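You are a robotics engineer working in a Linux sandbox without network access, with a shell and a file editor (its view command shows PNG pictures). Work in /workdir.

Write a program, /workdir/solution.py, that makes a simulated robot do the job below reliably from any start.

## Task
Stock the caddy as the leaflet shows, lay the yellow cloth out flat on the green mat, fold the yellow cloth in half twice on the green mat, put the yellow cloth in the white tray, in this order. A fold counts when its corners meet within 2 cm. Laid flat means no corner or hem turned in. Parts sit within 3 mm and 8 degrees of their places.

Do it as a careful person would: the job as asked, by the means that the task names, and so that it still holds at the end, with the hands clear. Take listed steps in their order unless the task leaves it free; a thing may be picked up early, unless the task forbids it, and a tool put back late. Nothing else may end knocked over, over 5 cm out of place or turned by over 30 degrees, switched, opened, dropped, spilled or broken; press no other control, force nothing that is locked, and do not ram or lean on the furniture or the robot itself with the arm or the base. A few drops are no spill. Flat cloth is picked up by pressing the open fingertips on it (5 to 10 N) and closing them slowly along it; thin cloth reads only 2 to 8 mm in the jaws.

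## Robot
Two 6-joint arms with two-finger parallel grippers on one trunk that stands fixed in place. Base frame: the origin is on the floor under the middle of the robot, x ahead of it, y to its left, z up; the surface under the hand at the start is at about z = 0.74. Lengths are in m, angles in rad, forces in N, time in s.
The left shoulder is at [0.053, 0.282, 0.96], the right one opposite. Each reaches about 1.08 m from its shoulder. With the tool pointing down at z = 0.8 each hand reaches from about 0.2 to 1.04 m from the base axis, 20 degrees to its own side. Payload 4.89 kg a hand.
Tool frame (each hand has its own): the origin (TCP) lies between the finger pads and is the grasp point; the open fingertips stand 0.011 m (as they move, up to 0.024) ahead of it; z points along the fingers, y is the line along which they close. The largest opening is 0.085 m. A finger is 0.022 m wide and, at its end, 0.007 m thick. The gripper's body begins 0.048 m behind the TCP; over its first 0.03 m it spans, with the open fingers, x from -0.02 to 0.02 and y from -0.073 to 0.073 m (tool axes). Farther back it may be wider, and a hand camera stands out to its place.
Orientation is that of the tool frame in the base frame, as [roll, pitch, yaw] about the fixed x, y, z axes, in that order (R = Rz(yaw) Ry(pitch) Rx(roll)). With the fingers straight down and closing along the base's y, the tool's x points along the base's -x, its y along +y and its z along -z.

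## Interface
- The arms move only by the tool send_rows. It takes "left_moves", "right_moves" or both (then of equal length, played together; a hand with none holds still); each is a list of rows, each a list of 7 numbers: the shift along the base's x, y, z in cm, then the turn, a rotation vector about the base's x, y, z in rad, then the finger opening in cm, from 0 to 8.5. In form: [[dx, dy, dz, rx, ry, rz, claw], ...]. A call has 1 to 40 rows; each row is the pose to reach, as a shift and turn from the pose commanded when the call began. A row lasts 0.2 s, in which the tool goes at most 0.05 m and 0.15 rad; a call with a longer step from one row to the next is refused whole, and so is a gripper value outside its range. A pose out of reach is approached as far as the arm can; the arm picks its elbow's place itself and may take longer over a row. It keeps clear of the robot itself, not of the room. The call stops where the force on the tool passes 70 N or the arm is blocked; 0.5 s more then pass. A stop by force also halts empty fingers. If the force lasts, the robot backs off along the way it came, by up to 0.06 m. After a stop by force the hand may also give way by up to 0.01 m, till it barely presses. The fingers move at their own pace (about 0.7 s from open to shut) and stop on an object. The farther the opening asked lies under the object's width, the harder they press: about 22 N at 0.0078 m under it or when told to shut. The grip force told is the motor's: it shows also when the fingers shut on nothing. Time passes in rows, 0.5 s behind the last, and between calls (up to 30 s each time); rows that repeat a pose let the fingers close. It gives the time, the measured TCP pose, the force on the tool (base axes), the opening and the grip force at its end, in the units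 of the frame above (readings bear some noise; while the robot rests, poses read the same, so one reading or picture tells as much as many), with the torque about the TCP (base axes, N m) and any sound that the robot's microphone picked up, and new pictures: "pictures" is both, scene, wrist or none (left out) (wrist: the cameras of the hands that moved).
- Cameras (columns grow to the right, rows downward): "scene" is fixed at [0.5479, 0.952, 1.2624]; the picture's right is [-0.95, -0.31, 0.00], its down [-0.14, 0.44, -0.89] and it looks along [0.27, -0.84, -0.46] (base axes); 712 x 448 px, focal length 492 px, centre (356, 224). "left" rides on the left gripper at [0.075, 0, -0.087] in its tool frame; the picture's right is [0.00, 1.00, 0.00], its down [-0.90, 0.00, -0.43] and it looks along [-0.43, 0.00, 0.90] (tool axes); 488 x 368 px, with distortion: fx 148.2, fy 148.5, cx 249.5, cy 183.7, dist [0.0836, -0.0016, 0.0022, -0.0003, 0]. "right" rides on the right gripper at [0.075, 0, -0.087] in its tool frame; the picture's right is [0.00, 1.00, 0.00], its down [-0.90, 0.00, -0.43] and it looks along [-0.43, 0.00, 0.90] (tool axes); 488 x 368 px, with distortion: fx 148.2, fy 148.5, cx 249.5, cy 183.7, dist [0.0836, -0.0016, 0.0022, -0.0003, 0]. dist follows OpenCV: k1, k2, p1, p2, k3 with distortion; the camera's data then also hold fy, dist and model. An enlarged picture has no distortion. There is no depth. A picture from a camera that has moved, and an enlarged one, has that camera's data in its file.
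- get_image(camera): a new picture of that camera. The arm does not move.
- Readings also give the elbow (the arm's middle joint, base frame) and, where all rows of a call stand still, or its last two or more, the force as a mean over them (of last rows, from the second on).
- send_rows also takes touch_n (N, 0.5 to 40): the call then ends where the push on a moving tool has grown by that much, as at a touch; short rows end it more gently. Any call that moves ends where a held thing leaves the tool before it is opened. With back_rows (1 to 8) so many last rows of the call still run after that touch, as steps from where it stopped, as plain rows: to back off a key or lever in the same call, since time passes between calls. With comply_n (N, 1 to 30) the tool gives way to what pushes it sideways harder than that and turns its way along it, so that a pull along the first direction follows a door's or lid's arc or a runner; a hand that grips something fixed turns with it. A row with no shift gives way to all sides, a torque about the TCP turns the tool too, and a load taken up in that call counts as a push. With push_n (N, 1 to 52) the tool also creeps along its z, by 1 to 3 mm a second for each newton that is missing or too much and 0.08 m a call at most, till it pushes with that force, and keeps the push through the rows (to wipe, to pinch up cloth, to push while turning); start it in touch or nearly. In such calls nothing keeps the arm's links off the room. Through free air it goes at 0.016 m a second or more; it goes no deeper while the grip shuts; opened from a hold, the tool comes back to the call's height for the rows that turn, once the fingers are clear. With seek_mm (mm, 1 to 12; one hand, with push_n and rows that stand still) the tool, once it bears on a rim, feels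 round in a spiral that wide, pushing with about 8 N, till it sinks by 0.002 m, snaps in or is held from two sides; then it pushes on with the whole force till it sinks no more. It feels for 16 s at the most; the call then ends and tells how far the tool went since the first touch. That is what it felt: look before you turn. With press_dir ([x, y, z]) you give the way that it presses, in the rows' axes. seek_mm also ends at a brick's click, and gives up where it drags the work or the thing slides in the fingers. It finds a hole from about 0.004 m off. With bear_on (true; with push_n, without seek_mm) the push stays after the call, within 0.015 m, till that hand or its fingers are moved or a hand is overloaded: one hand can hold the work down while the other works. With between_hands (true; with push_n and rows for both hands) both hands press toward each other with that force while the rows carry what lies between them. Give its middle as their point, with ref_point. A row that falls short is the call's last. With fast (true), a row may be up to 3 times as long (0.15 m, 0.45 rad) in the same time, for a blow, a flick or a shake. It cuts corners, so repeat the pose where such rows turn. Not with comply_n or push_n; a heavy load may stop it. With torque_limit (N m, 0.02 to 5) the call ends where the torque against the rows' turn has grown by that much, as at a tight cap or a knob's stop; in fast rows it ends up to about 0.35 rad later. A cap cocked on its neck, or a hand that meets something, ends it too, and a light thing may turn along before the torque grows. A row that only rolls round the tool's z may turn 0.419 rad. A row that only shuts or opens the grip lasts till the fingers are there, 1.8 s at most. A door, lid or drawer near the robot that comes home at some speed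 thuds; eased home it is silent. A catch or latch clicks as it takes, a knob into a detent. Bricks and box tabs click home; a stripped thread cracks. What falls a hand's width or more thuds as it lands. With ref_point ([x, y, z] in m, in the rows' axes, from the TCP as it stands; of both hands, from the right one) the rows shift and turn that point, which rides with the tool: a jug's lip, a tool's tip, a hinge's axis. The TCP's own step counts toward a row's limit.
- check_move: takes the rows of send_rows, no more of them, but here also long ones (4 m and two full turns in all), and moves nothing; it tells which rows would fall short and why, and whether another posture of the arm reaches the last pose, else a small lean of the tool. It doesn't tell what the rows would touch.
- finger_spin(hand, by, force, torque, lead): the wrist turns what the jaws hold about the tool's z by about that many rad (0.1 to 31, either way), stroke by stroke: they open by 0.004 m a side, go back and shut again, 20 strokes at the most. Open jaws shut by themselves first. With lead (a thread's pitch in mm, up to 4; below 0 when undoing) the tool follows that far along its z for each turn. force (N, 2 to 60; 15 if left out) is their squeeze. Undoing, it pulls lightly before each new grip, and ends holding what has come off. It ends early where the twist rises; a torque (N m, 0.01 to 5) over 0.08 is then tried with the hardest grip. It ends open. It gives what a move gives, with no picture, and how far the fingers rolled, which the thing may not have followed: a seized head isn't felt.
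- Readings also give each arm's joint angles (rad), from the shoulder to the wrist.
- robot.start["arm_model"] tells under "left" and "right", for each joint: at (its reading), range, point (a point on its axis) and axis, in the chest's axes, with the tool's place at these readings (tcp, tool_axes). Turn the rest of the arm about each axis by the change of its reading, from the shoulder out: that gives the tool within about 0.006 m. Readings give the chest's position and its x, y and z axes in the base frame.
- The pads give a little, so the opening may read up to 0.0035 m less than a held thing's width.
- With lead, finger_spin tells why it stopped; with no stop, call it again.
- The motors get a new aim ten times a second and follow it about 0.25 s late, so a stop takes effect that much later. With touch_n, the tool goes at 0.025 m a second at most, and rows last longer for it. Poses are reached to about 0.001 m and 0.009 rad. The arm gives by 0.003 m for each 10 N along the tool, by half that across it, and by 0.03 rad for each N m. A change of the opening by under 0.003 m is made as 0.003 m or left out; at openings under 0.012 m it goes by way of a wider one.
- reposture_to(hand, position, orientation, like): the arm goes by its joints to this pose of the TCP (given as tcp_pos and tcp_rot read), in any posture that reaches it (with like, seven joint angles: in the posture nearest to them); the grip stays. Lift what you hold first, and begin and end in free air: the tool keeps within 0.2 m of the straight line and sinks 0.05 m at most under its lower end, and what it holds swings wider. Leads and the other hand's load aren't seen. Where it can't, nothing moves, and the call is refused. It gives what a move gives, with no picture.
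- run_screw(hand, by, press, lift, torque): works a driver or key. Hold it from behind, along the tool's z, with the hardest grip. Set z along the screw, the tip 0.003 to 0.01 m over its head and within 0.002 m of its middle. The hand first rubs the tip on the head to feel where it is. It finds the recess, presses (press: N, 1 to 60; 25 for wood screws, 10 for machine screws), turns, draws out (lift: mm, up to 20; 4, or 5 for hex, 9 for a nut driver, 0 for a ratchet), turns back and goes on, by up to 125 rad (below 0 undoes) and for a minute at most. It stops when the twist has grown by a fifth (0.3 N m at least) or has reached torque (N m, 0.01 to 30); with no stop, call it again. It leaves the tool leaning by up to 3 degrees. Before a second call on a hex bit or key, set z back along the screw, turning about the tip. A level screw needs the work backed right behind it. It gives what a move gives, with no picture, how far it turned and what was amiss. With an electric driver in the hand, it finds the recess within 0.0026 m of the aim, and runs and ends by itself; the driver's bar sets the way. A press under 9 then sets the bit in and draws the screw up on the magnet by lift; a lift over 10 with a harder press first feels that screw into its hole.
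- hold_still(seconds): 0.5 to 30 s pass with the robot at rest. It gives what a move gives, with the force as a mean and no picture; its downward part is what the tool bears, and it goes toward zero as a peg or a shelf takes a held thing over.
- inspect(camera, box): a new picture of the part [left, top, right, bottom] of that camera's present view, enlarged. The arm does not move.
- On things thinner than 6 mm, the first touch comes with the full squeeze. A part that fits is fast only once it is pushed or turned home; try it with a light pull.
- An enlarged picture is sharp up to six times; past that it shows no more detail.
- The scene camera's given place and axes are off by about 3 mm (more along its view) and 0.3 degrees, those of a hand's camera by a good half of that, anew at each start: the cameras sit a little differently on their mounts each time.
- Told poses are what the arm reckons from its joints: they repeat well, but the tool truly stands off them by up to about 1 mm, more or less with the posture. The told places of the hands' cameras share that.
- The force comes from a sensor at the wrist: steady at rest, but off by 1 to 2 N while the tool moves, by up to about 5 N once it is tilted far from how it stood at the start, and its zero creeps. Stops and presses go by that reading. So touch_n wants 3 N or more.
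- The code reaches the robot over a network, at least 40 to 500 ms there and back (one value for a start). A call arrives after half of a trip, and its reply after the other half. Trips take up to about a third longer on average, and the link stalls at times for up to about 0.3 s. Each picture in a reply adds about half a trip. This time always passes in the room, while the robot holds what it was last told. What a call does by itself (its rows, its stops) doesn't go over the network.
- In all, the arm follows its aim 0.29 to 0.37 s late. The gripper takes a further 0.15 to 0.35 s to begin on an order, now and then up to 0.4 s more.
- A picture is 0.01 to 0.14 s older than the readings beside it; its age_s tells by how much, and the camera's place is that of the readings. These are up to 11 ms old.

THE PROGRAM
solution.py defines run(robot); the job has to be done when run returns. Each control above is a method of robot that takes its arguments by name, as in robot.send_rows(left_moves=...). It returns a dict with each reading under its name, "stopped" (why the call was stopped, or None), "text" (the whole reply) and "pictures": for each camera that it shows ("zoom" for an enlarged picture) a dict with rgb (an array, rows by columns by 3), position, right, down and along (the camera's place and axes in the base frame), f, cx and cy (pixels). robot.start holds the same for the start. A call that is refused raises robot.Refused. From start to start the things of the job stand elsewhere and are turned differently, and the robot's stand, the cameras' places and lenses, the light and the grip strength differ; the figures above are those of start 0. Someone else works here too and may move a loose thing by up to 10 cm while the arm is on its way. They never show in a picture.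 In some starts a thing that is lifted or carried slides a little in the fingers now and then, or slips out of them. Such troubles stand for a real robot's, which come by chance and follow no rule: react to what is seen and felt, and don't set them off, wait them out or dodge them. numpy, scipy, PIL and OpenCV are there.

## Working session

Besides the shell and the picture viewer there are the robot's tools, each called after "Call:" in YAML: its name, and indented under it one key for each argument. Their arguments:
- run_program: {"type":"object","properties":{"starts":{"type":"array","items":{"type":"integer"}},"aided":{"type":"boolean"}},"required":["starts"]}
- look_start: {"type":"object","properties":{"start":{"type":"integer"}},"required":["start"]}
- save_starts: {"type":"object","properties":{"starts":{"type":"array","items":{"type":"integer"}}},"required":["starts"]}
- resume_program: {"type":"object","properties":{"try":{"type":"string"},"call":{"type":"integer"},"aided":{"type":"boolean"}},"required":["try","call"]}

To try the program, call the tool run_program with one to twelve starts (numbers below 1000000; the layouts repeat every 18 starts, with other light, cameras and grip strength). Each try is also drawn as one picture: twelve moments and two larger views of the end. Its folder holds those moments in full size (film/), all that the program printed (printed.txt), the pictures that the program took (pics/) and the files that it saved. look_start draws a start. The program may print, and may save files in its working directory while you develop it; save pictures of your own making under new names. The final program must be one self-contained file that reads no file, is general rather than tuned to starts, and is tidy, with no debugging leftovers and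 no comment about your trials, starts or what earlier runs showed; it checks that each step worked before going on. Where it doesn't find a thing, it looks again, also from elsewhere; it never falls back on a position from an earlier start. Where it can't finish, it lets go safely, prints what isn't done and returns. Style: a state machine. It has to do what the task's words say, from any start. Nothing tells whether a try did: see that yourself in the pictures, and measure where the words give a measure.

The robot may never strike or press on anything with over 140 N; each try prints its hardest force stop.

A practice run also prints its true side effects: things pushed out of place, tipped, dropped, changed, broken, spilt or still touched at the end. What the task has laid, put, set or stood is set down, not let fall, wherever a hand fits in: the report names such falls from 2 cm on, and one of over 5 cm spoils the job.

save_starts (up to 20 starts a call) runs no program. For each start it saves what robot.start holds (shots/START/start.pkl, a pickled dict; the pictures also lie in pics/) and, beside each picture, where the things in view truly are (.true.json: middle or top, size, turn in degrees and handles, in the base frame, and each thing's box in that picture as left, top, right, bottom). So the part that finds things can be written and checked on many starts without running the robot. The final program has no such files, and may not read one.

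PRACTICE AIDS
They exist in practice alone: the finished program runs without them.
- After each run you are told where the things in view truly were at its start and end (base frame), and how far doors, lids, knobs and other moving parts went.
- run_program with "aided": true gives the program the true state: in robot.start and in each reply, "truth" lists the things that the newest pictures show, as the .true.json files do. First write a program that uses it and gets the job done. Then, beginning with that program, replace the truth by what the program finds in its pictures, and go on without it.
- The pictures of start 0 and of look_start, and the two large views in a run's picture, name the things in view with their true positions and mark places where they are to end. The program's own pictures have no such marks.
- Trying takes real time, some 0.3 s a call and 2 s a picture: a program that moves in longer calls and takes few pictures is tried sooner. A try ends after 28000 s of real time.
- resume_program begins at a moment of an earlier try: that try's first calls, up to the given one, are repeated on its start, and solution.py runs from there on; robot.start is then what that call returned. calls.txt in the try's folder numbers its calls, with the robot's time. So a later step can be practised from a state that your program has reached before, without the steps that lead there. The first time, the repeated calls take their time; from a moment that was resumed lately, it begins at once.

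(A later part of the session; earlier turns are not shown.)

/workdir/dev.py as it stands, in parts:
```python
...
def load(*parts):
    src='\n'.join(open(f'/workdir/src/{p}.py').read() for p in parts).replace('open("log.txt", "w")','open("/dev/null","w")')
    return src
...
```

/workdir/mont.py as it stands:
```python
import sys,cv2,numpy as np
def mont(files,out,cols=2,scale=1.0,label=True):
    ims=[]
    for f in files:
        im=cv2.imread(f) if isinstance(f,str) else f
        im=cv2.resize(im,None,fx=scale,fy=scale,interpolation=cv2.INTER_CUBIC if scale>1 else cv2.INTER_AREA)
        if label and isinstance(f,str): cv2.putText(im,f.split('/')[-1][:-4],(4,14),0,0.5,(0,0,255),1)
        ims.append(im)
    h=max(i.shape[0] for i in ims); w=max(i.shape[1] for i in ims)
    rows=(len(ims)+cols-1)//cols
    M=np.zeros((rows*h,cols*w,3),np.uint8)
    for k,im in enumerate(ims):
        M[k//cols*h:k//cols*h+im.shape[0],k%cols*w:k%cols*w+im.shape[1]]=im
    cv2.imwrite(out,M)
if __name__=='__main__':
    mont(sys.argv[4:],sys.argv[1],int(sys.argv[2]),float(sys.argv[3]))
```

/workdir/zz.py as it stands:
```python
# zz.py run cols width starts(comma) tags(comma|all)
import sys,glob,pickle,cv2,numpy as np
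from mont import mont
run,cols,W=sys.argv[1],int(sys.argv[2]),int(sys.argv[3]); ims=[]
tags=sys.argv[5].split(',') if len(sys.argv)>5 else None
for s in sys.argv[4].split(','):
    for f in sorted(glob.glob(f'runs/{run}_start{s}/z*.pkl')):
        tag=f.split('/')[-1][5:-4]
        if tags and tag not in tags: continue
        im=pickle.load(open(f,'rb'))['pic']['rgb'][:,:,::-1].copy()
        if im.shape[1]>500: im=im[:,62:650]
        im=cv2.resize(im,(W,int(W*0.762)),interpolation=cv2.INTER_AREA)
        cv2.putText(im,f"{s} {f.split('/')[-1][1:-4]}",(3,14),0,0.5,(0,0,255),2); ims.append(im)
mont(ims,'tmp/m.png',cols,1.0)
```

Call:
run_program:
  starts: [0,1,2,3,4,5,6,7,8,9,10,11]
  aided: true

```text
start 0: the program ran to its end; ended at 34 s after 21 calls; force stops 0; side effects: optics cloth is still touched; picture: runs/012_start0/film.png
truly, at the start (base frame, m): air blower middle [0.714, 0.305, 0.802], turned -87.0 degrees; acetone dropper middle [0.736, 0.206, 0.785], turned 82.0 degrees; alcohol dropper middle [0.827, 0.185, 0.785], turned 103.0 degrees; swab tube middle [0.786, 0.275, 0.787], turned 131.0 degrees; inspection loupe middle [0.674, 0.237, 0.763], turned -80.0 degrees; lens tissue pack middle [0.709, 0.521, 0.771], turned 114.0 degrees; finger cot tub middle [0.777, 0.381, 0.765], turned -3.0 degrees; lens brush middle [0.696, 0.436, 0.786], turned -100.0 degrees; yellow cloth middle [0.731, -0.386, 0.759], its own corners [[0.697, -0.3, 0.741], [0.743, -0.351, 0.741], [0.735, -0.356, 0.778], [0.627, -0.472, 0.741]], 29% lying open; green mat top [0.82, -0.02, 0.742], turned -90.0 degrees; white tray top [0.999, -0.338, 0.744], turned -70.0 degrees; white tray middle [0.999, -0.338, 0.752], turned -70.0 degrees; cleaning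 caddy middle [0.89, 0.34, 0.754], turned -90.0 degrees
truly, at the end (base frame, m): air blower middle [0.714, 0.305, 0.802], turned -87.0 degrees; acetone dropper middle [0.736, 0.206, 0.785], turned 82.0 degrees; alcohol dropper middle [0.827, 0.185, 0.785], turned 103.0 degrees; swab tube middle [0.786, 0.275, 0.787], turned 131.0 degrees; inspection loupe middle [0.674, 0.237, 0.763], turned -80.0 degrees; lens tissue pack middle [0.709, 0.521, 0.771], turned 114.0 degrees; finger cot tub middle [0.777, 0.381, 0.765], turned -3.0 degrees; lens brush middle [0.696, 0.436, 0.786], turned -100.0 degrees; yellow cloth middle [0.759, -0.06, 0.753], its own corners [[0.798, -0.099, 0.743], [0.58, -0.041, 0.748], [0.643, -0.078, 0.743], [0.87, -0.117, 0.743]], 43% lying open; green mat top [0.82, -0.02, 0.742], turned -90.0 degrees; white tray top [0.999, -0.338, 0.744], turned -70.0 degrees; white tray middle [0.999, -0.338, 0.752], turned -70.0 degrees; cleaning caddy middle [0.89, 0.34, 0.754], turned -90.0 degrees
Failure('no overhang')

start 1: the program ran to its end; ended at 43 s after 24 calls; force stops 0; side effects: optics cloth is still touched; picture: runs/012_start1/film.png
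truly, at the start (base frame, m): air blower middle [0.829, 0.534, 0.802], turned 78.0 degrees; acetone dropper middle [0.76, 0.582, 0.785], turned 126.0 degrees; alcohol dropper middle [0.748, 0.435, 0.785], turned -114.0 degrees; swab tube middle [0.816, 0.217, 0.787], turned 15.0 degrees; inspection loupe middle [0.782, 0.289, 0.763], turned -80.0 degrees; lens tissue pack middle [0.706, 0.213, 0.771], turned -151.0 degrees; finger cot tub middle [0.784, 0.362, 0.765], turned 28.0 degrees; lens brush middle [0.805, 0.416, 0.786], turned -81.0 degrees; yellow cloth middle [0.774, -0.375, 0.757], its own corners [[0.737, -0.29, 0.75], [0.803, -0.334, 0.741], [0.824, -0.336, 0.752], [0.682, -0.425, 0.741]], 24% lying open; white tray top [1.061, -0.327, 0.744], turned -83.0 degrees
truly, at the end (base frame, m): air blower middle [0.829, 0.534, 0.802], turned 78.0 degrees; acetone dropper middle [0.76, 0.582, 0.785], turned 126.0 degrees; alcohol dropper middle [0.748, 0.435, 0.785], turned -114.0 degrees; swab tube middle [0.816, 0.217, 0.787], turned 15.0 degrees; inspection loupe middle [0.782, 0.289, 0.763], turned -80.0 degrees; lens tissue pack middle [0.706, 0.213, 0.771], turned -151.0 degrees; finger cot tub middle [0.784, 0.362, 0.765], turned 28.0 degrees; lens brush middle [0.805, 0.416, 0.786], turned -81.0 degrees; yellow cloth middle [0.775, -0.023, 0.758], its own corners [[0.654, -0.042, 0.741], [0.67, 0.045, 0.744], [0.703, -0.069, 0.744], [0.866, -0.091, 0.75]], 30% lying open; green mat top [0.87, -0.02, 0.742], turned -90.0 degrees; white tray top [1.061, -0.327, 0.744], turned -83.0 degrees; white tray middle [1.061, -0.327, 0.752], turned -83.0 degrees; cleaning caddy middle [0.94, 0.34, 0.754], turned -90.0 degrees
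Failure('no overhang')

start 2: the program ran to its end; ended at 34 s after 15 calls; force stops 0; side effects: optics cloth is still touched; picture: runs/012_start2/film.png
truly, at the start (base frame, m): air blower middle [0.675, 0.298, 0.802], turned 11.0 degrees; acetone dropper middle [0.912, 0.545, 0.785], turned -122.0 degrees; alcohol dropper middle [0.726, 0.484, 0.785], turned 168.0 degrees; swab tube middle [0.782, 0.422, 0.787], turned -135.0 degrees; inspection loupe middle [0.601, 0.021, 0.763], turned 76.0 degrees; lens tissue pack middle [0.716, 0.566, 0.771], turned 134.0 degrees; finger cot tub middle [0.784, 0.277, 0.765], turned -65.0 degrees; lens brush middle [0.658, 0.426, 0.786], turned -96.0 degrees; yellow cloth middle [0.73, -0.333, 0.757], its own corners [[0.696, -0.244, 0.741], [0.782, -0.28, 0.742], [0.783, -0.289, 0.746], [0.622, -0.39, 0.741]], 26% lying open; green mat top [0.82, -0.02, 0.742], turned -90.0 degrees; white tray top [1.053, -0.322, 0.744], turned -55.0 degrees; cleaning caddy middle [0.89, 0.34, 0.754], turned -90.0 degrees
truly, at the end (base frame, m): air blower middle [0.675, 0.298, 0.802], turned 11.0 degrees; acetone dropper middle [0.912, 0.545, 0.785], turned -122.0 degrees; alcohol dropper middle [0.726, 0.484, 0.785], turned 168.0 degrees; swab tube middle [0.782, 0.422, 0.787], turned -135.0 degrees; inspection loupe middle [0.601, 0.021, 0.763], turned 76.0 degrees; lens tissue pack middle [0.716, 0.566, 0.771], turned 134.0 degrees; finger cot tub middle [0.784, 0.277, 0.765], turned -65.0 degrees; lens brush middle [0.658, 0.426, 0.786], turned -96.0 degrees; yellow cloth middle [0.699, -0.028, 0.759], its own corners [[0.601, 0.004, 0.789], [0.629, -0.004, 0.741], [0.624, -0.088, 0.743],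 [0.801, -0.091, 0.75]], 31% lying open; green mat top [0.82, -0.02, 0.742], turned -90.0 degrees; white tray top [1.053, -0.322, 0.744], turned -55.0 degrees; white tray middle [1.053, -0.322, 0.752], turned -55.0 degrees; cleaning caddy middle [0.89, 0.34, 0.754], turned -90.0 degrees
Failure('no overhang')

start 3: the program ran to its end; ended at 22 s after 11 calls; force stops 0; side effects: none; picture: runs/012_start3/film.png
truly, at the start (base frame, m): air blower middle [0.745, 0.204, 0.802], turned 85.0 degrees; acetone dropper middle [0.623, 0.156, 0.785], turned 19.0 degrees; alcohol dropper middle [0.877, 0.483, 0.785], turned -155.0 degrees; swab tube middle [0.637, 0.403, 0.787], turned 43.0 degrees; inspection loupe middle [0.798, 0.128, 0.764], turned 34.0 degrees; lens tissue pack middle [0.653, 0.484, 0.771], turned -76.0 degrees; finger cot tub middle [0.77, 0.273, 0.765], turned 15.0 degrees; lens brush middle [0.636, 0.274, 0.786], turned -95.0 degrees; yellow cloth middle [0.739, -0.445, 0.758], its own corners [[0.695, -0.36, 0.744], [0.763, -0.383, 0.742], [0.787, -0.411, 0.759], [0.634, -0.516, 0.741]], 30% lying open; green mat top [0.82, -0.07, 0.742], turned -90.0 degrees; white tray top [1.005, -0.379, 0.744], turned -88.0 degrees
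truly, at the end (base frame, m): air blower middle [0.745, 0.204, 0.802], turned 85.0 degrees; acetone dropper middle [0.623, 0.156, 0.785], turned 19.0 degrees; alcohol dropper middle [0.877, 0.483, 0.785], turned -155.0 degrees; swab tube middle [0.637, 0.403, 0.787], turned 43.0 degrees; inspection loupe middle [0.798, 0.128, 0.764], turned 34.0 degrees; lens tissue pack middle [0.653, 0.484, 0.771], turned -76.0 degrees; finger cot tub middle [0.77, 0.273, 0.765], turned 15.0 degrees; lens brush middle [0.636, 0.274, 0.786], turned -95.0 degrees; yellow cloth middle [0.642, -0.157, 0.762], its own corners [[0.669, -0.204, 0.749], [0.607, -0.11, 0.741], [0.707, -0.154, 0.753], [0.716, -0.175, 0.743]], 17% lying open; green mat top [0.82, -0.07, 0.742], turned -90.0 degrees; white tray top [1.005, -0.379, 0.744], turned -88.0 degrees; cleaning caddy middle [0.89, 0.29, 0.754], turned -90.0 degrees
Failure('stopped in row 16 (right hand): the held thing left the tool; the commanded pose is now the measured one')

start 4: the program ran to its end; ended at 74 s after 42 calls; force stops 0; side effects: optics cloth is still touched; picture: runs/012_start4/film.png
truly, at the start (base frame, m): air blower middle [0.719, 0.278, 0.802], turned -97.0 degrees; acetone dropper middle [0.621, 0.379, 0.785], turned -100.0 degrees; alcohol dropper middle [0.65, 0.483, 0.785], turned 34.0 degrees; swab tube middle [0.785, 0.213, 0.787], turned 52.0 degrees; inspection loupe middle [0.705, 0.195, 0.763], turned -122.0 degrees; lens tissue pack middle [0.751, 0.44, 0.771], turned -11.0 degrees; finger cot tub middle [0.765, 0.13, 0.765], turned -42.0 degrees; lens brush middle [0.629, 0.302, 0.786], turned -92.0 degrees; yellow cloth middle [0.708, -0.403, 0.758], its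 own corners [[0.668, -0.313, 0.741], [0.75, -0.349, 0.743], [0.763, -0.375, 0.75], [0.599, -0.436, 0.741]], 27% lying open; green mat top [0.82, -0.07, 0.742], turned -90.0 degrees; white tray top [1.015, -0.374, 0.744], turned -79.0 degrees
truly, at the end (base frame, m): air blower middle [0.719, 0.278, 0.802], turned -97.0 degrees; acetone dropper middle [0.621, 0.379, 0.785], turned -100.0 degrees; alcohol dropper middle [0.65, 0.483, 0.785], turned 34.0 degrees; swab tube middle [0.785, 0.213, 0.787], turned 52.0 degrees; inspection loupe middle [0.705, 0.195, 0.763], turned -122.0 degrees; lens tissue pack middle [0.751, 0.44, 0.771], turned -11.0 degrees; finger cot tub middle [0.765, 0.13, 0.765], turned -42.0 degrees; lens brush middle [0.629, 0.302, 0.786], turned -92.0 degrees; yellow cloth middle [0.74, -0.137, 0.749], its own corners [[0.626, -0.142, 0.749], [0.775, 0.056, 0.767], [0.608, -0.174, 0.741], [0.736, -0.271, 0.746]], 47% lying open; green mat top [0.82, -0.07, 0.742], turned -90.0 degrees; white tray top [1.015, -0.374, 0.744], turned -79.0 degrees; cleaning caddy middle [0.89, 0.29, 0.754], turned -90.0 degrees; leaflet middle [1.179, 0.116, 0.873], turned -89.0 degrees
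Failure('no overhang')

start 5: the program ran to its end; ended at 65 s after 42 calls; force stops 0; side effects: optics cloth is still touched; picture: runs/012_start5/film.png
truly, at the start (base frame, m): air blower middle [0.781, 0.209, 0.802], turned -16.0 degrees; acetone dropper middle [0.707, 0.46, 0.785], turned -130.0 degrees; alcohol dropper middle [0.695, 0.191, 0.785], turned 140.0 degrees; swab tube middle [0.823, 0.289, 0.787], turned 0.0 degrees; inspection loupe middle [0.771, 0.308, 0.763], turned -100.0 degrees; lens tissue pack middle [0.785, 0.409, 0.771], turned 47.0 degrees; finger cot tub middle [0.786, 0.14, 0.765], turned -67.0 degrees; lens brush middle [0.689, 0.284, 0.786], turned -109.0 degrees; yellow cloth middle [0.771, -0.395, 0.758], its own corners [[0.725, -0.301, 0.741], [0.796, -0.323, 0.744], [0.807, -0.346, 0.767], [0.696, -0.52, 0.741]], 31% lying open; green mat top [0.87, -0.07, 0.742], turned -90.0 degrees; white tray top [1.092, -0.367, 0.744], turned -68.0 degrees
truly, at the end (base frame, m): air blower middle [0.781, 0.209, 0.802], turned -16.0 degrees; acetone dropper middle [0.707, 0.46, 0.785], turned -130.0 degrees; alcohol dropper middle [0.695, 0.191, 0.785], turned 140.0 degrees; swab tube middle [0.823, 0.289, 0.787], turned 0.0 degrees; inspection loupe middle [0.771, 0.308, 0.763], turned -100.0 degrees; lens tissue pack middle [0.785, 0.409, 0.771], turned 47.0 degrees; finger cot tub middle [0.786, 0.14, 0.765], turned -67.0 degrees; lens brush middle [0.689, 0.284, 0.786], turned -109.0 degrees; yellow cloth middle [0.81, -0.12, 0.751], its own corners [[0.689, -0.102, 0.744], [0.631, -0.158, 0.736], [0.795, -0.069, 0.743], [0.918, -0.13, 0.743]], 42% lying open; green mat top [0.87, -0.07,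 0.742], turned -90.0 degrees; white tray top [1.092, -0.367, 0.744], turned -68.0 degrees; white tray middle [1.092, -0.367, 0.752], turned -68.0 degrees; leaflet middle [1.19, 0.207, 0.873], turned -93.0 degrees; cleaning caddy middle [0.94, 0.29, 0.754], turned -90.0 degrees
Failure('missed edge')

start 6: the program ran to its end; ended at 74 s after 38 calls; force stops 0; side effects: optics cloth is still touched; picture: runs/012_start6/film.png
truly, at the start (base frame, m): air blower middle [0.932, 0.526, 0.802], turned -87.0 degrees; acetone dropper middle [0.836, 0.424, 0.785], turned 69.0 degrees; alcohol dropper middle [0.761, 0.556, 0.785], turned -146.0 degrees; swab tube middle [0.687, 0.313, 0.787], turned -136.0 degrees; inspection loupe middle [0.747, 0.28, 0.763], turned 89.0 degrees; lens tissue pack middle [0.83, 0.284, 0.771], turned -103.0 degrees; finger cot tub middle [0.745, 0.198, 0.765], turned -87.0 degrees; lens brush middle [0.691, 0.266, 0.786], turned -101.0 degrees; yellow cloth middle [0.766, -0.376, 0.757], its own corners [[0.73, -0.285, 0.746], [0.806, -0.333, 0.743], [0.811, -0.349, 0.77], [0.663, -0.429, 0.741]], 30% lying open; green mat top [0.87, -0.02, 0.742], turned -90.0 degrees; white tray top [1.028, -0.371, 0.744], turned -73.0 degrees; cleaning caddy middle [0.94, 0.34, 0.754], turned -90.0 degrees
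truly, at the end (base frame, m): air blower middle [0.932, 0.526, 0.802], turned -87.0 degrees; acetone dropper middle [0.836, 0.424, 0.785], turned 69.0 degrees; alcohol dropper middle [0.761, 0.556, 0.785], turned -146.0 degrees; swab tube middle [0.687, 0.313, 0.787], turned -136.0 degrees; inspection loupe middle [0.747, 0.28, 0.763], turned 89.0 degrees; lens tissue pack middle [0.83, 0.284, 0.771], turned -103.0 degrees; finger cot tub middle [0.745, 0.198, 0.765], turned -87.0 degrees; lens brush middle [0.691, 0.266, 0.786], turned -101.0 degrees; yellow cloth middle [0.81, -0.114, 0.745], its own corners [[0.867, 0.064, 0.77], [0.642, -0.015, 0.741], [0.735, -0.292, 0.756], [0.845, -0.211, 0.745]], 79% lying open; green mat top [0.87, -0.02, 0.742], turned -90.0 degrees; white tray top [1.028, -0.371, 0.744], turned -73.0 degrees; cleaning caddy middle [0.94, 0.34, 0.754], turned -90.0 degrees; leaflet middle [1.181, 0.358, 0.873], turned -87.0 degrees
Failure('no overhang')

start 7: the program ran to its end; ended at 73 s after 40 calls; force stops 0; side effects: optics cloth is still touched; picture: runs/012_start7/film.png
truly, at the start (base frame, m): air blower middle [0.815, 0.31, 0.802], turned -40.0 degrees; acetone dropper middle [0.798, 0.562, 0.785], turned 101.0 degrees; alcohol dropper middle [0.81, 0.221, 0.785], turned -75.0 degrees; swab tube middle [0.708, 0.237, 0.787], turned 93.0 degrees; inspection loupe middle [0.735, 0.331, 0.763], turned 83.0 degrees; lens tissue pack middle [0.808, 0.402, 0.771], turned 130.0 degrees; finger cot tub middle [0.704, 0.493, 0.765], turned 166.0 degrees; lens brush middle [0.803, 0.462, 0.786], turned -96.0 degrees; yellow cloth middle [0.773, -0.378, 0.759], its own corners [[0.745, -0.283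, 0.741], [0.819, -0.326, 0.743], [0.809, -0.346, 0.771], [0.672, -0.433, 0.741]], 25% lying open; green mat top [0.87, -0.02, 0.742], turned -90.0 degrees; white tray top [1.007, -0.346, 0.744], turned -83.0 degrees; cleaning caddy middle [0.94, 0.34, 0.754], turned -90.0 degrees
truly, at the end (base frame, m): air blower middle [0.815, 0.31, 0.802], turned -40.0 degrees; acetone dropper middle [0.798, 0.562, 0.785], turned 101.0 degrees; alcohol dropper middle [0.81, 0.221, 0.785], turned -75.0 degrees; swab tube middle [0.708, 0.237, 0.787], turned 93.0 degrees; inspection loupe middle [0.735, 0.331, 0.763], turned 83.0 degrees; lens tissue pack middle [0.808, 0.402, 0.771], turned 130.0 degrees; finger cot tub middle [0.704, 0.493, 0.765], turned 166.0 degrees; lens brush middle [0.803, 0.462, 0.786], turned -96.0 degrees; yellow cloth middle [0.81, -0.075, 0.751], its own corners [[0.715, -0.037, 0.747], [0.858, 0.077, 0.75], [0.672, -0.134, 0.744], [0.819, -0.209, 0.744]], 46% lying open; green mat top [0.87, -0.02, 0.742], turned -90.0 degrees; white tray top [1.007, -0.346, 0.744], turned -83.0 degrees; cleaning caddy middle [0.94, 0.34, 0.754], turned -90.0 degrees; leaflet middle [1.18, 0.224, 0.873], turned -88.0 degrees
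Failure('no overhang')

start 8: the program ran to its end; ended at 175 s after 98 calls; force stops 0; side effects: none; picture: runs/012_start8/film.png
truly, at the start (base frame, m): air blower middle [0.771, 0.219, 0.802], turned -117.0 degrees; acetone dropper middle [0.771, 0.43, 0.785], turned -159.0 degrees; alcohol dropper middle [0.758, 0.141, 0.785], turned -93.0 degrees; swab tube middle [0.733, 0.493, 0.787], turned -97.0 degrees; inspection loupe middle [0.654, 0.203, 0.763], turned -70.0 degrees; lens tissue pack middle [0.618, 0.311, 0.771], turned 104.0 degrees; finger cot tub middle [0.683, 0.374, 0.765], turned -55.0 degrees; lens brush middle [0.764, 0.288, 0.786], turned -69.0 degrees; yellow cloth middle [0.733, -0.369, 0.759], its own corners [[0.694, -0.279, 0.741], [0.772, -0.318, 0.742], [0.783, -0.343, 0.754], [0.63, -0.43, 0.741]], 28% lying open; green mat top [0.82, -0.07, 0.742], turned -90.0 degrees; white tray top [0.958, -0.396, 0.744], turned -89.0 degrees
truly, at the end (base frame, m): air blower middle [0.771, 0.219, 0.802], turned -117.0 degrees; acetone dropper middle [0.771, 0.43, 0.785], turned -159.0 degrees; alcohol dropper middle [0.817, 0.135, 0.756], turned -100.0 degrees; swab tube middle [0.733, 0.493, 0.787], turned -97.0 degrees; inspection loupe middle [0.654, 0.203, 0.763], turned -70.0 degrees; lens tissue pack middle [0.618, 0.311, 0.771], turned 104.0 degrees; finger cot tub middle [0.683, 0.374, 0.765], turned -55.0 degrees; lens brush middle [0.764, 0.288, 0.786], turned -69.0 degrees; yellow cloth middle [0.811, -0.052, 0.756], its own corners [[0.903, -0.044, 0.743], [0.888, -0.046, 0.743], [0.864, -0.024, 0.745], [0.878, 0.01, 0.744]], 24% lying open; green mat top [0.82, -0.07, 0.742], turned -90.0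 degrees; white tray top [0.958, -0.396, 0.744], turned -89.0 degrees; cleaning caddy middle [0.89, 0.29, 0.754], turned -90.0 degrees

start 9: the program ran to its end; ended at 78 s after 44 calls; force stops 0; side effects: optics cloth is still touched; picture: runs/012_start9/film.png
truly, at the start (base frame, m): air blower middle [0.709, 0.272, 0.802], turned 57.0 degrees; acetone dropper middle [0.805, 0.45, 0.785], turned -109.0 degrees; alcohol dropper middle [0.752, 0.354, 0.785], turned 64.0 degrees; swab tube middle [0.7, 0.594, 0.787], turned 168.0 degrees; inspection loupe middle [0.832, 0.269, 0.763], turned 149.0 degrees; lens tissue pack middle [0.827, 0.598, 0.771], turned 101.0 degrees; finger cot tub middle [0.727, 0.415, 0.765], turned 109.0 degrees; lens brush middle [0.819, 0.521, 0.786], turned -87.0 degrees; yellow cloth middle [0.787, -0.271, 0.758], its own corners [[0.751, -0.176, 0.741], [0.821, -0.203, 0.743], [0.835, -0.226, 0.755], [0.692, -0.365, 0.741]], 26% lying open; green mat top [0.87, 0.03, 0.742], turned -90.0 degrees; white tray top [1.056, -0.307, 0.744], turned -88.0 degrees
truly, at the end (base frame, m): air blower middle [0.709, 0.272, 0.802], turned 57.0 degrees; acetone dropper middle [0.805, 0.45, 0.785], turned -109.0 degrees; alcohol dropper middle [0.752, 0.354, 0.785], turned 64.0 degrees; swab tube middle [0.7, 0.594, 0.787], turned 168.0 degrees; inspection loupe middle [0.832, 0.269, 0.763], turned 149.0 degrees; lens tissue pack middle [0.827, 0.598, 0.771], turned 101.0 degrees; finger cot tub middle [0.727, 0.415, 0.765], turned 109.0 degrees; lens brush middle [0.819, 0.521, 0.786], turned -87.0 degrees; yellow cloth middle [0.796, -0.039, 0.748], its own corners [[0.667, -0.053, 0.749], [0.858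, 0.133, 0.777], [0.67, -0.048, 0.747], [0.806, -0.161, 0.745]], 44% lying open; green mat top [0.87, 0.03, 0.742], turned -90.0 degrees; white tray top [1.056, -0.307, 0.744], turned -88.0 degrees; cleaning caddy middle [0.94, 0.39, 0.754], turned -90.0 degrees; leaflet middle [1.203, 0.294, 0.873], turned -91.0 degrees
Failure('no overhang')

start 10: the program ran to its end; ended at 81 s after 42 calls; force stops 0; side effects: optics cloth is still touched; picture: runs/012_start10/film.png
truly, at the start (base frame, m): air blower middle [0.734, 0.259, 0.802], turned 102.0 degrees; acetone dropper middle [0.725, 0.153, 0.785], turned 93.0 degrees; alcohol dropper middle [0.834, 0.199, 0.785], turned -170.0 degrees; swab tube middle [0.687, 0.407, 0.787], turned 177.0 degrees; inspection loupe middle [0.82, 0.273, 0.763], turned -50.0 degrees; lens tissue pack middle [0.787, 0.384, 0.771], turned 70.0 degrees; finger cot tub middle [0.778, 0.156, 0.765], turned -6.0 degrees; lens brush middle [0.678, 0.325, 0.786], turned -95.0 degrees; yellow cloth middle [0.754, -0.436, 0.761], its own corners [[0.717, -0.351, 0.748], [0.794, -0.381, 0.741], [0.807, -0.393, 0.754], [0.671, -0.487, 0.741]], 24% lying open; green mat top [0.87, -0.07, 0.742], turned -90.0 degrees; white tray top [0.981, -0.402, 0.744], turned -92.0 degrees; white tray middle [0.981, -0.402, 0.752], turned -92.0 degrees
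truly, at the end (base frame, m): air blower middle [0.734, 0.259, 0.802], turned 102.0 degrees; acetone dropper middle [0.725, 0.153, 0.785], turned 93.0 degrees; alcohol dropper middle [0.834, 0.199, 0.785], turned -170.0 degrees; swab tube middle [0.687, 0.407, 0.787], turned 177.0 degrees; inspection loupe middle [0.82, 0.273, 0.763], turned -50.0 degrees; lens tissue pack middle [0.787, 0.384, 0.771], turned 70.0 degrees; finger cot tub middle [0.778, 0.156, 0.765], turned -6.0 degrees; lens brush middle [0.678, 0.325, 0.786], turned -95.0 degrees; yellow cloth middle [0.822, -0.164, 0.754], its own corners [[0.89, -0.197, 0.752], [0.834, 0.042, 0.769], [0.689, -0.177, 0.743], [0.84, -0.322, 0.751]], 41% lying open; green mat top [0.87, -0.07, 0.742], turned -90.0 degrees; white tray top [0.981, -0.402, 0.744], turned -92.0 degrees; cleaning caddy middle [0.94, 0.29, 0.754], turned -90.0 degrees; leaflet middle [1.193, 0.171, 0.873], turned -85.0 degrees
Failure('no overhang')

start 11: the program ran to its end; ended at 87 s after 43 calls; force stops 0; side effects: optics cloth is still touched; picture: runs/012_start11/film.png
truly, at the start (base frame, m): air blower middle [0.764, 0.437, 0.802], turned 108.0 degrees; acetone dropper middle [0.629, 0.471, 0.785], turned 69.0 degrees; alcohol dropper middle [0.787, 0.182, 0.785], turned 60.0 degrees; swab tube middle [0.779, 0.236, 0.787], turned -88.0 degrees; inspection loupe middle [0.695, 0.23, 0.763], turned -20.0 degrees; lens tissue pack middle [0.693, 0.56, 0.771], turned 158.0 degrees; finger cot tub middle [0.676, 0.358, 0.765], turned 23.0 degrees; lens brush middle [0.747, 0.302, 0.786], turned -121.0 degrees; yellow cloth middle [0.703, -0.34, 0.759], its own corners [[0.666, -0.254, 0.741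], [0.743, -0.28, 0.744], [0.758, -0.297, 0.752], [0.592, -0.385, 0.741]], 25% lying open; green mat top [0.82, -0.02, 0.742], turned -90.0 degrees; white tray top [0.976, -0.361, 0.744], turned -105.0 degrees
truly, at the end (base frame, m): air blower middle [0.764, 0.437, 0.802], turned 108.0 degrees; acetone dropper middle [0.629, 0.471, 0.785], turned 69.0 degrees; alcohol dropper middle [0.787, 0.182, 0.785], turned 60.0 degrees; swab tube middle [0.779, 0.236, 0.787], turned -88.0 degrees; inspection loupe middle [0.695, 0.23, 0.763], turned -20.0 degrees; lens tissue pack middle [0.693, 0.56, 0.771], turned 158.0 degrees; finger cot tub middle [0.676, 0.358, 0.765], turned 23.0 degrees; lens brush middle [0.747, 0.302, 0.786], turned -121.0 degrees; yellow cloth middle [0.68, -0.042, 0.987], its own corners [[0.73, -0.024, 0.878], [0.637, -0.02, 0.803], [0.709, -0.039, 0.979], [0.663, -0.008, 1.094]], 11% lying open; green mat top [0.82, -0.02, 0.742], turned -90.0 degrees; white tray top [0.976, -0.361, 0.744], turned -105.0 degrees
Failure('missed edge')
```

```bash
cd /workdir; for s in 0 1 2 4 5 6 7 8 9 10 11; do echo "== $s: $(grep -E '^(HEM|PINCH|overhang|CORNER|WINGS|EDGE|pull|RES|LAY|FOLD|UNRE)' runs/012_start$s/log.txt | sed -e 's/overhang/oh/; s/np.float64//g' | cut -c1-70 | tr '\n' ';' | cut -c1-620)"; done; python3 - <<'EOF'
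import glob,pickle,cv2,numpy as np,sys
sys.path.insert(0,'/workdir')
EOF
cat > zr.py <<'EOF'
# zr.py run width starts tags : one row per start, first/last picture of each tag (tag or tag- for last, tag:n)
import sys,glob,pickle,cv2,numpy as np
run,W=sys.argv[1],int(sys.argv[2]); rows=[]; H=int(W*0.762)
for s in sys.argv[3].split(','):
    row=[]
    for tag in sys.argv[4].split(','):
        name,_,k=tag.partition(':')
        fs=sorted(glob.glob(f'runs/{run}_start{s}/z*_{name}.pkl')); k=int(k or 0)
        if not -len(fs)<=k<len(fs): row.append(np.zeros((H,W,3),np.uint8)); continue
        f=fs[k]; im=pickle.load(open(f,'rb'))['pic']['rgb'][:,:,::-1].copy()
        if im.shape[1]>500: im=im[:,62:650]
        im=cv2.resize(im,(W,H),interpolation=cv2.INTER_AREA)
        cv2.putText(im,f"{s} {f.split('/')[-1][1:-4]}",(3,14),0,0.45,(0,0,255),1); row.append(im)
    rows.append(np.hstack(row))
n=int(sys.argv[5]) if len(sys.argv)>5 else 1
while len(rows)%n: rows.append(rows[0]*0)
cv2.imwrite('tmp/m.png',np.vstack([np.hstack(rows[i:i+n]) for i in range(0,len(rows),n)]))
EOF
python3 zr.py 012 240 0,1,4,5,6,7,9,10 hangP,trailC,trailC:-1,grip,hangCP,trailD,trailD:-1
```

```text
== 0: HEM {1: 100, -1: 150} 80;PINCH {'right': 0.0028};oh 0.0728;oh 0.0489;oh 0.008;CORNER C([ 0.584 -0.042] a109 b2.5 f5.0) dist 0.3213;
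== 1: HEM {1: 75, -1: 55} 60;PINCH {'right': 0.003};oh 0.0569;oh 0.0226;CORNER C([0.613 0.061] a39 b9.8 f15.3) dist 0.337;oh -0.0074;CORNER C([ 0.649 -0.039] a84 b2.6 f3.9) dist 0.2327;
== 2: HEM {1: 75, -1: 50} 60;PINCH {'right': 0.0029};oh -0.008;CORNER C([ 0.6   -0.011] a91 b3.1 f7.5) dist 0.2387;
== 4: HEM {1: 75, -1: 70} 60;PINCH {'right': 0.0024};oh 0.039;oh 0.032;CORNER C([0.557 0.037] a70 b4.9 f7.2) dist 0.3364;WINGS [-0.30286624532474155, 0.9150049586212297] True;EDGE left 0.0016;pull 0.2924 0.3513;pull 0.2994 0.552;pull 0.3064 0.7024;pull 0.3134 0.852;pull 0.3204 0.6025;pull 0.3274 1.202;pull 0.3344 1.2533;pull 0.3414 1.3012;pull 0.3484 1.9494;oh -0.0141;CORNER C([ 0.607 -0.173] a95 b1.0 f2.4) dist 0.2747;
== 5: HEM {1: 95, -1: 75} 80;PINCH {'right': 0.0026};oh 0.0648;oh 0.0414;oh 0.0199;CORNER C([ 0.619 -0.163] a73 b5.6 f7.0) dist 0.3157;oh 0.069;oh 0.0499;oh 0.0399;oh 0.0199;CORNER C([ 0.623 -0.154] a81 b1.9 f3.4) dist 0.3378;WINGS [-0.5128134059759059, 0.9019488254127925] True;EDGE left 0.0;
== 6: HEM {1: 100, -1: 65} 80;PINCH {'right': 0.0028};oh 0.0346;oh 0.0178;CORNER C([ 0.625 -0.082] a84 b2.1 f2.5) dist 0.2616;WINGS [-0.146083957255869, 1.3212640438215275] True;EDGE left 0.0021;pull 0.2341 -0.0635;pull 0.2411 0.247;pull 0.2481 0.1492;pull 0.2551 0.9906;pull 0.2621 1.8966;oh 0.004;CORNER C([ 0.639 -0.016] a90 b1.3 f1.6) dist 0.2498;
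== 7: HEM {1: 80, -1: 60} 65;PINCH {'right': 0.0026};oh 0.02;CORNER C([0.624 0.05 ] a106 b1.5 f9.0) dist 0.2865;WINGS [-0.3767794878253546, 1.481956451442698] True;EDGE left 0.0026;pull 0.2521 0.0498;pull 0.2591 -0.0504;pull 0.2661 -0.0498;pull 0.2731 -0.051;pull 0.2801 -0.0515;pull 0.2871 0.1005;pull 0.2941 0.2496;pull 0.3011 0.7007;pull 0.3081 1.0505;pull 0.3151 1.7501;oh -0.0284;CORNER C([ 0.669 -0.132] a85 b3.9 f4.3) dist 0.2741;
== 8: HEM {1: 95, -1: 75} 80;PINCH {'right': 0.0025};oh 0.0853;oh 0.0159;CORNER C([ 0.576 -0.039] a98 b2.3 f3.2) dist 0.332;WINGS [-0.9199566282731365, 0.7862451810240237] False;EDGE left 0.0015;pull 0.3036 -0.0507;pull 0.3106 0.4007;pull 0.3176 0.2005;pull 0.3246 0.3008;pull 0.3316 0.4002;pull 0.3386 0.5512;pull 0.3456 0.9513;pull 0.3526 1.8014;oh 0.0333;oh 0.0305;CORNER C([ 0.561 -0.134] a74 b2.7 f4.9) dist 0.2873;EDGE right 0.0019;pull 0.247 0.2008;pull 0.254 0.6993;pull 0.261 0.4004;pull 0.268 0.2495;pull 0.275 2.2002;LAY1 size 305 309 fill 0.9535 gaps [5, 9, 13, 2];RES lay [294, 295, 296, 296, 416, 420] 1.0;PINCH 
== 9: HEM {1: 80, -1: 85} 70;PINCH {'right': 0.0026};oh 0.051;oh 0.0379;oh 0.0208;CORNER C([0.62 0.  ] a83 b3.6 f3.9) dist 0.2996;WINGS [-0.7539574457386422, 0.7007359085329642] False;EDGE left 0.0017;pull 0.2651 -0.2403;pull 0.2721 -0.4943;pull 0.2791 0.1051;pull 0.2861 0.306;pull 0.2931 0.559;pull 0.3001 0.755;pull 0.3071 1.1058;pull 0.3141 1.755;oh -0.0311;CORNER C([ 0.672 -0.052] a105 b2.9 f6.0) dist 0.2476;
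== 10: HEM {1: 45, -1: 65} 58;PINCH {'right': 0.0044};oh 0.049;oh 0.0144;CORNER C([ 0.628 -0.058] a98 b1.1 f2.1) dist 0.2852;WINGS [-0.6476575757751296, 1.055619603083124] True;EDGE left 0.0016;pull 0.2608 -0.0987;pull 0.2678 -0.0501;pull 0.2748 0.0495;pull 0.2818 0.3003;pull 0.2888 0.0501;pull 0.2958 0.6991;pull 0.3028 0.3505;pull 0.3098 0.9;pull 0.3168 1.8504;oh -0.0471;CORNER C([ 0.69  -0.174] a81 b1.6 f3.3) dist 0.2553;
== 11: HEM {1: 75, -1: 50} 60;PINCH {'right': 0.0028};oh 0.062;oh 0.0188;CORNER C([ 0.57  -0.098] a78 b5.2 f7.1) dist 0.2934;oh 0.0414;oh 0.0309;CORNER C([ 0.561 -0.05 ] a66 b2.2 f6.4) dist 0.285;oh 0.0333;oh 0.0269;CORNER C([ 0.565 -0.003] a67 b2.7 f5.7) dist 0.284;WINGS [-0.7637861825920911, 0.4064945265704075] False;EDGE left 0.0;
```

View /workdir/tmp/m.png

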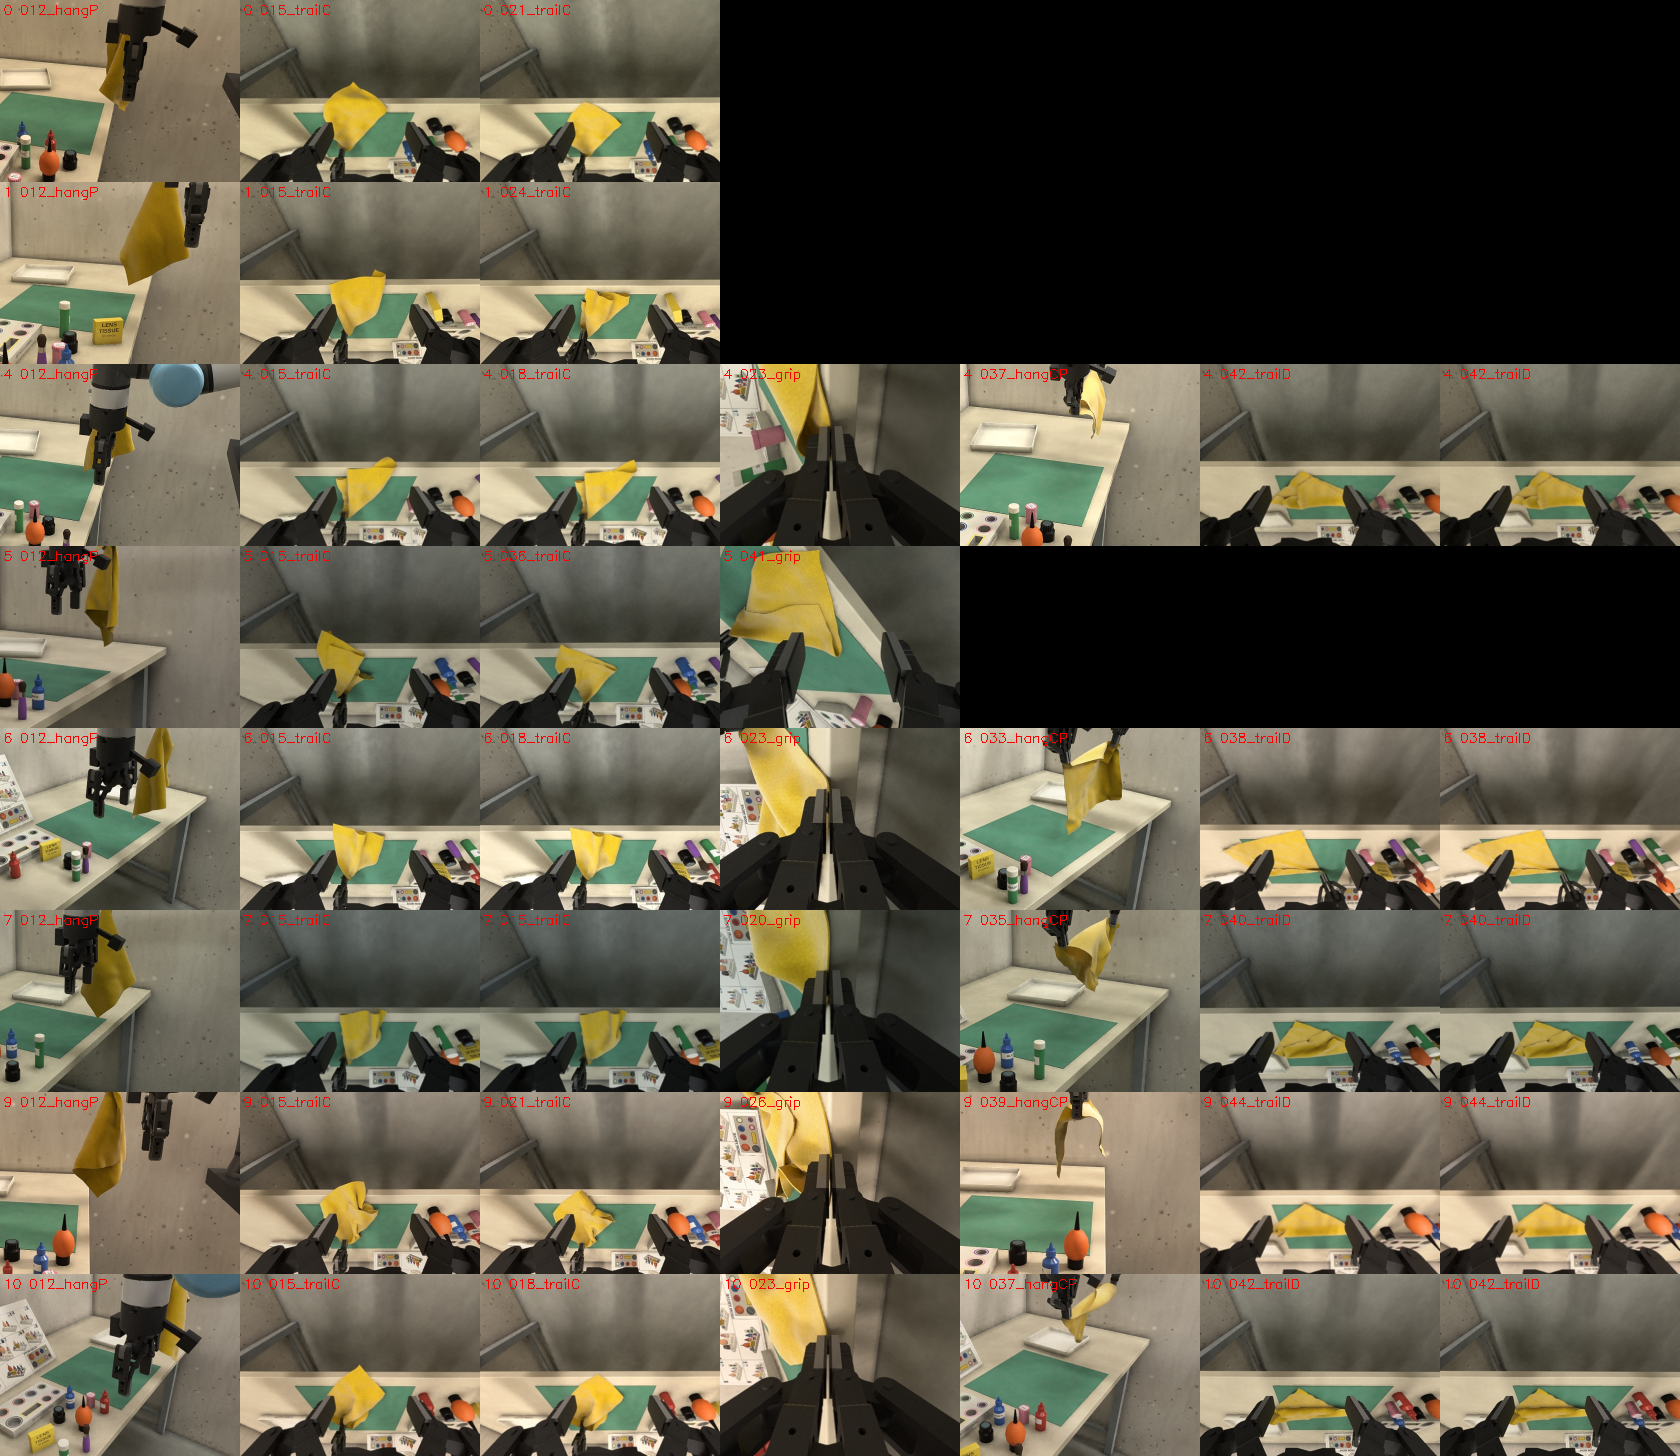

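```bash
cd /workdir && grep -E '^(PINCH|pull|RES|LAY|FOLD|UNRE|   cloth)' runs/012_start8/log.txt | tail -n 22 | cut -c1-170; python3 zz.py 012 4 420 8 trailC,hangCP,trailD,hangCD,lay1,hangF1,fold1,hangF2,fold2; grep -A12 "PINCH" runs/012_start3/log.txt | head -4 | cut -c1-220
```

```text
   cloth [[0.569, -0.134, 0.754], [0.777, 0.069, 0.77], [0.656, -0.112, 0.748], [0.837, -0.214, 0.746]] 0.55 0.788
pull 0.247 0.2008
pull 0.254 0.6993
pull 0.261 0.4004
pull 0.268 0.2495
pull 0.275 2.2002
   cloth [[0.78, -0.215, 1.089], [0.78, 0.079, 1.08], [0.786, 0.062, 0.786], [0.756, -0.22, 0.793]] 0.06 1.089
   cloth [[0.662, -0.217, 0.743], [0.674, 0.077, 0.747], [0.97, 0.062, 0.743], [0.958, -0.233, 0.743]] 1.0 0.749
LAY1 size 305 309 fill 0.9535 gaps [5, 9, 13, 2]
RES lay [294, 295, 296, 296, 416, 420] 1.0
PINCH {'left': 0.0025, 'right': 0.0025}
pull 0.2814 0.1012
pull 0.2884 3.25
   cloth [[0.949, 0.062, 0.783], [0.654, 0.07, 0.777], [0.65, 0.077, 0.777], [0.946, 0.069, 0.784]] 0.09 0.926
   cloth [[0.946, 0.043, 0.743], [0.651, 0.043, 0.743], [0.648, 0.041, 0.744], [0.944, 0.042, 0.747]] 0.51 0.751
FOLD1 size 309 154 fill 0.9621 gaps [6, 3, 2, 8]
RES fold1 [4, 5, 293, 295, 296, 298] 0.51
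PINCH {'right': 0.0019}
   cloth [[0.892, -0.04, 0.743], [0.879, -0.044, 0.743], [0.872, -0.035, 0.754], [0.901, -0.004, 0.762]] 0.12 0.934
   cloth [[0.903, -0.044, 0.743], [0.888, -0.046, 0.743], [0.864, -0.024, 0.745], [0.878, 0.01, 0.744]] 0.24 0.78
FOLD2 size 141 190 fill 0.7761 gaps [9, 18, 36, 42]
RES fold2 spine [15, 33, 37, 44, 57, 60] 0.24
PINCH {'right': 0.0012}
  #10 t=18.6 r:[0.6785, -0.4665, 1.0893] F[0.4, -0.3, -0.3] w0.0008 g29.7
  #11 t=22.4 r:[0.6308, -0.1339, 1.1667] F[0.4, -0.2, 0.0] w0.0 g18.4 stopped in row 16 (right hand): the held thing left the tool; the commanded pose is now the measured one
Traceback (most recent call last):
```

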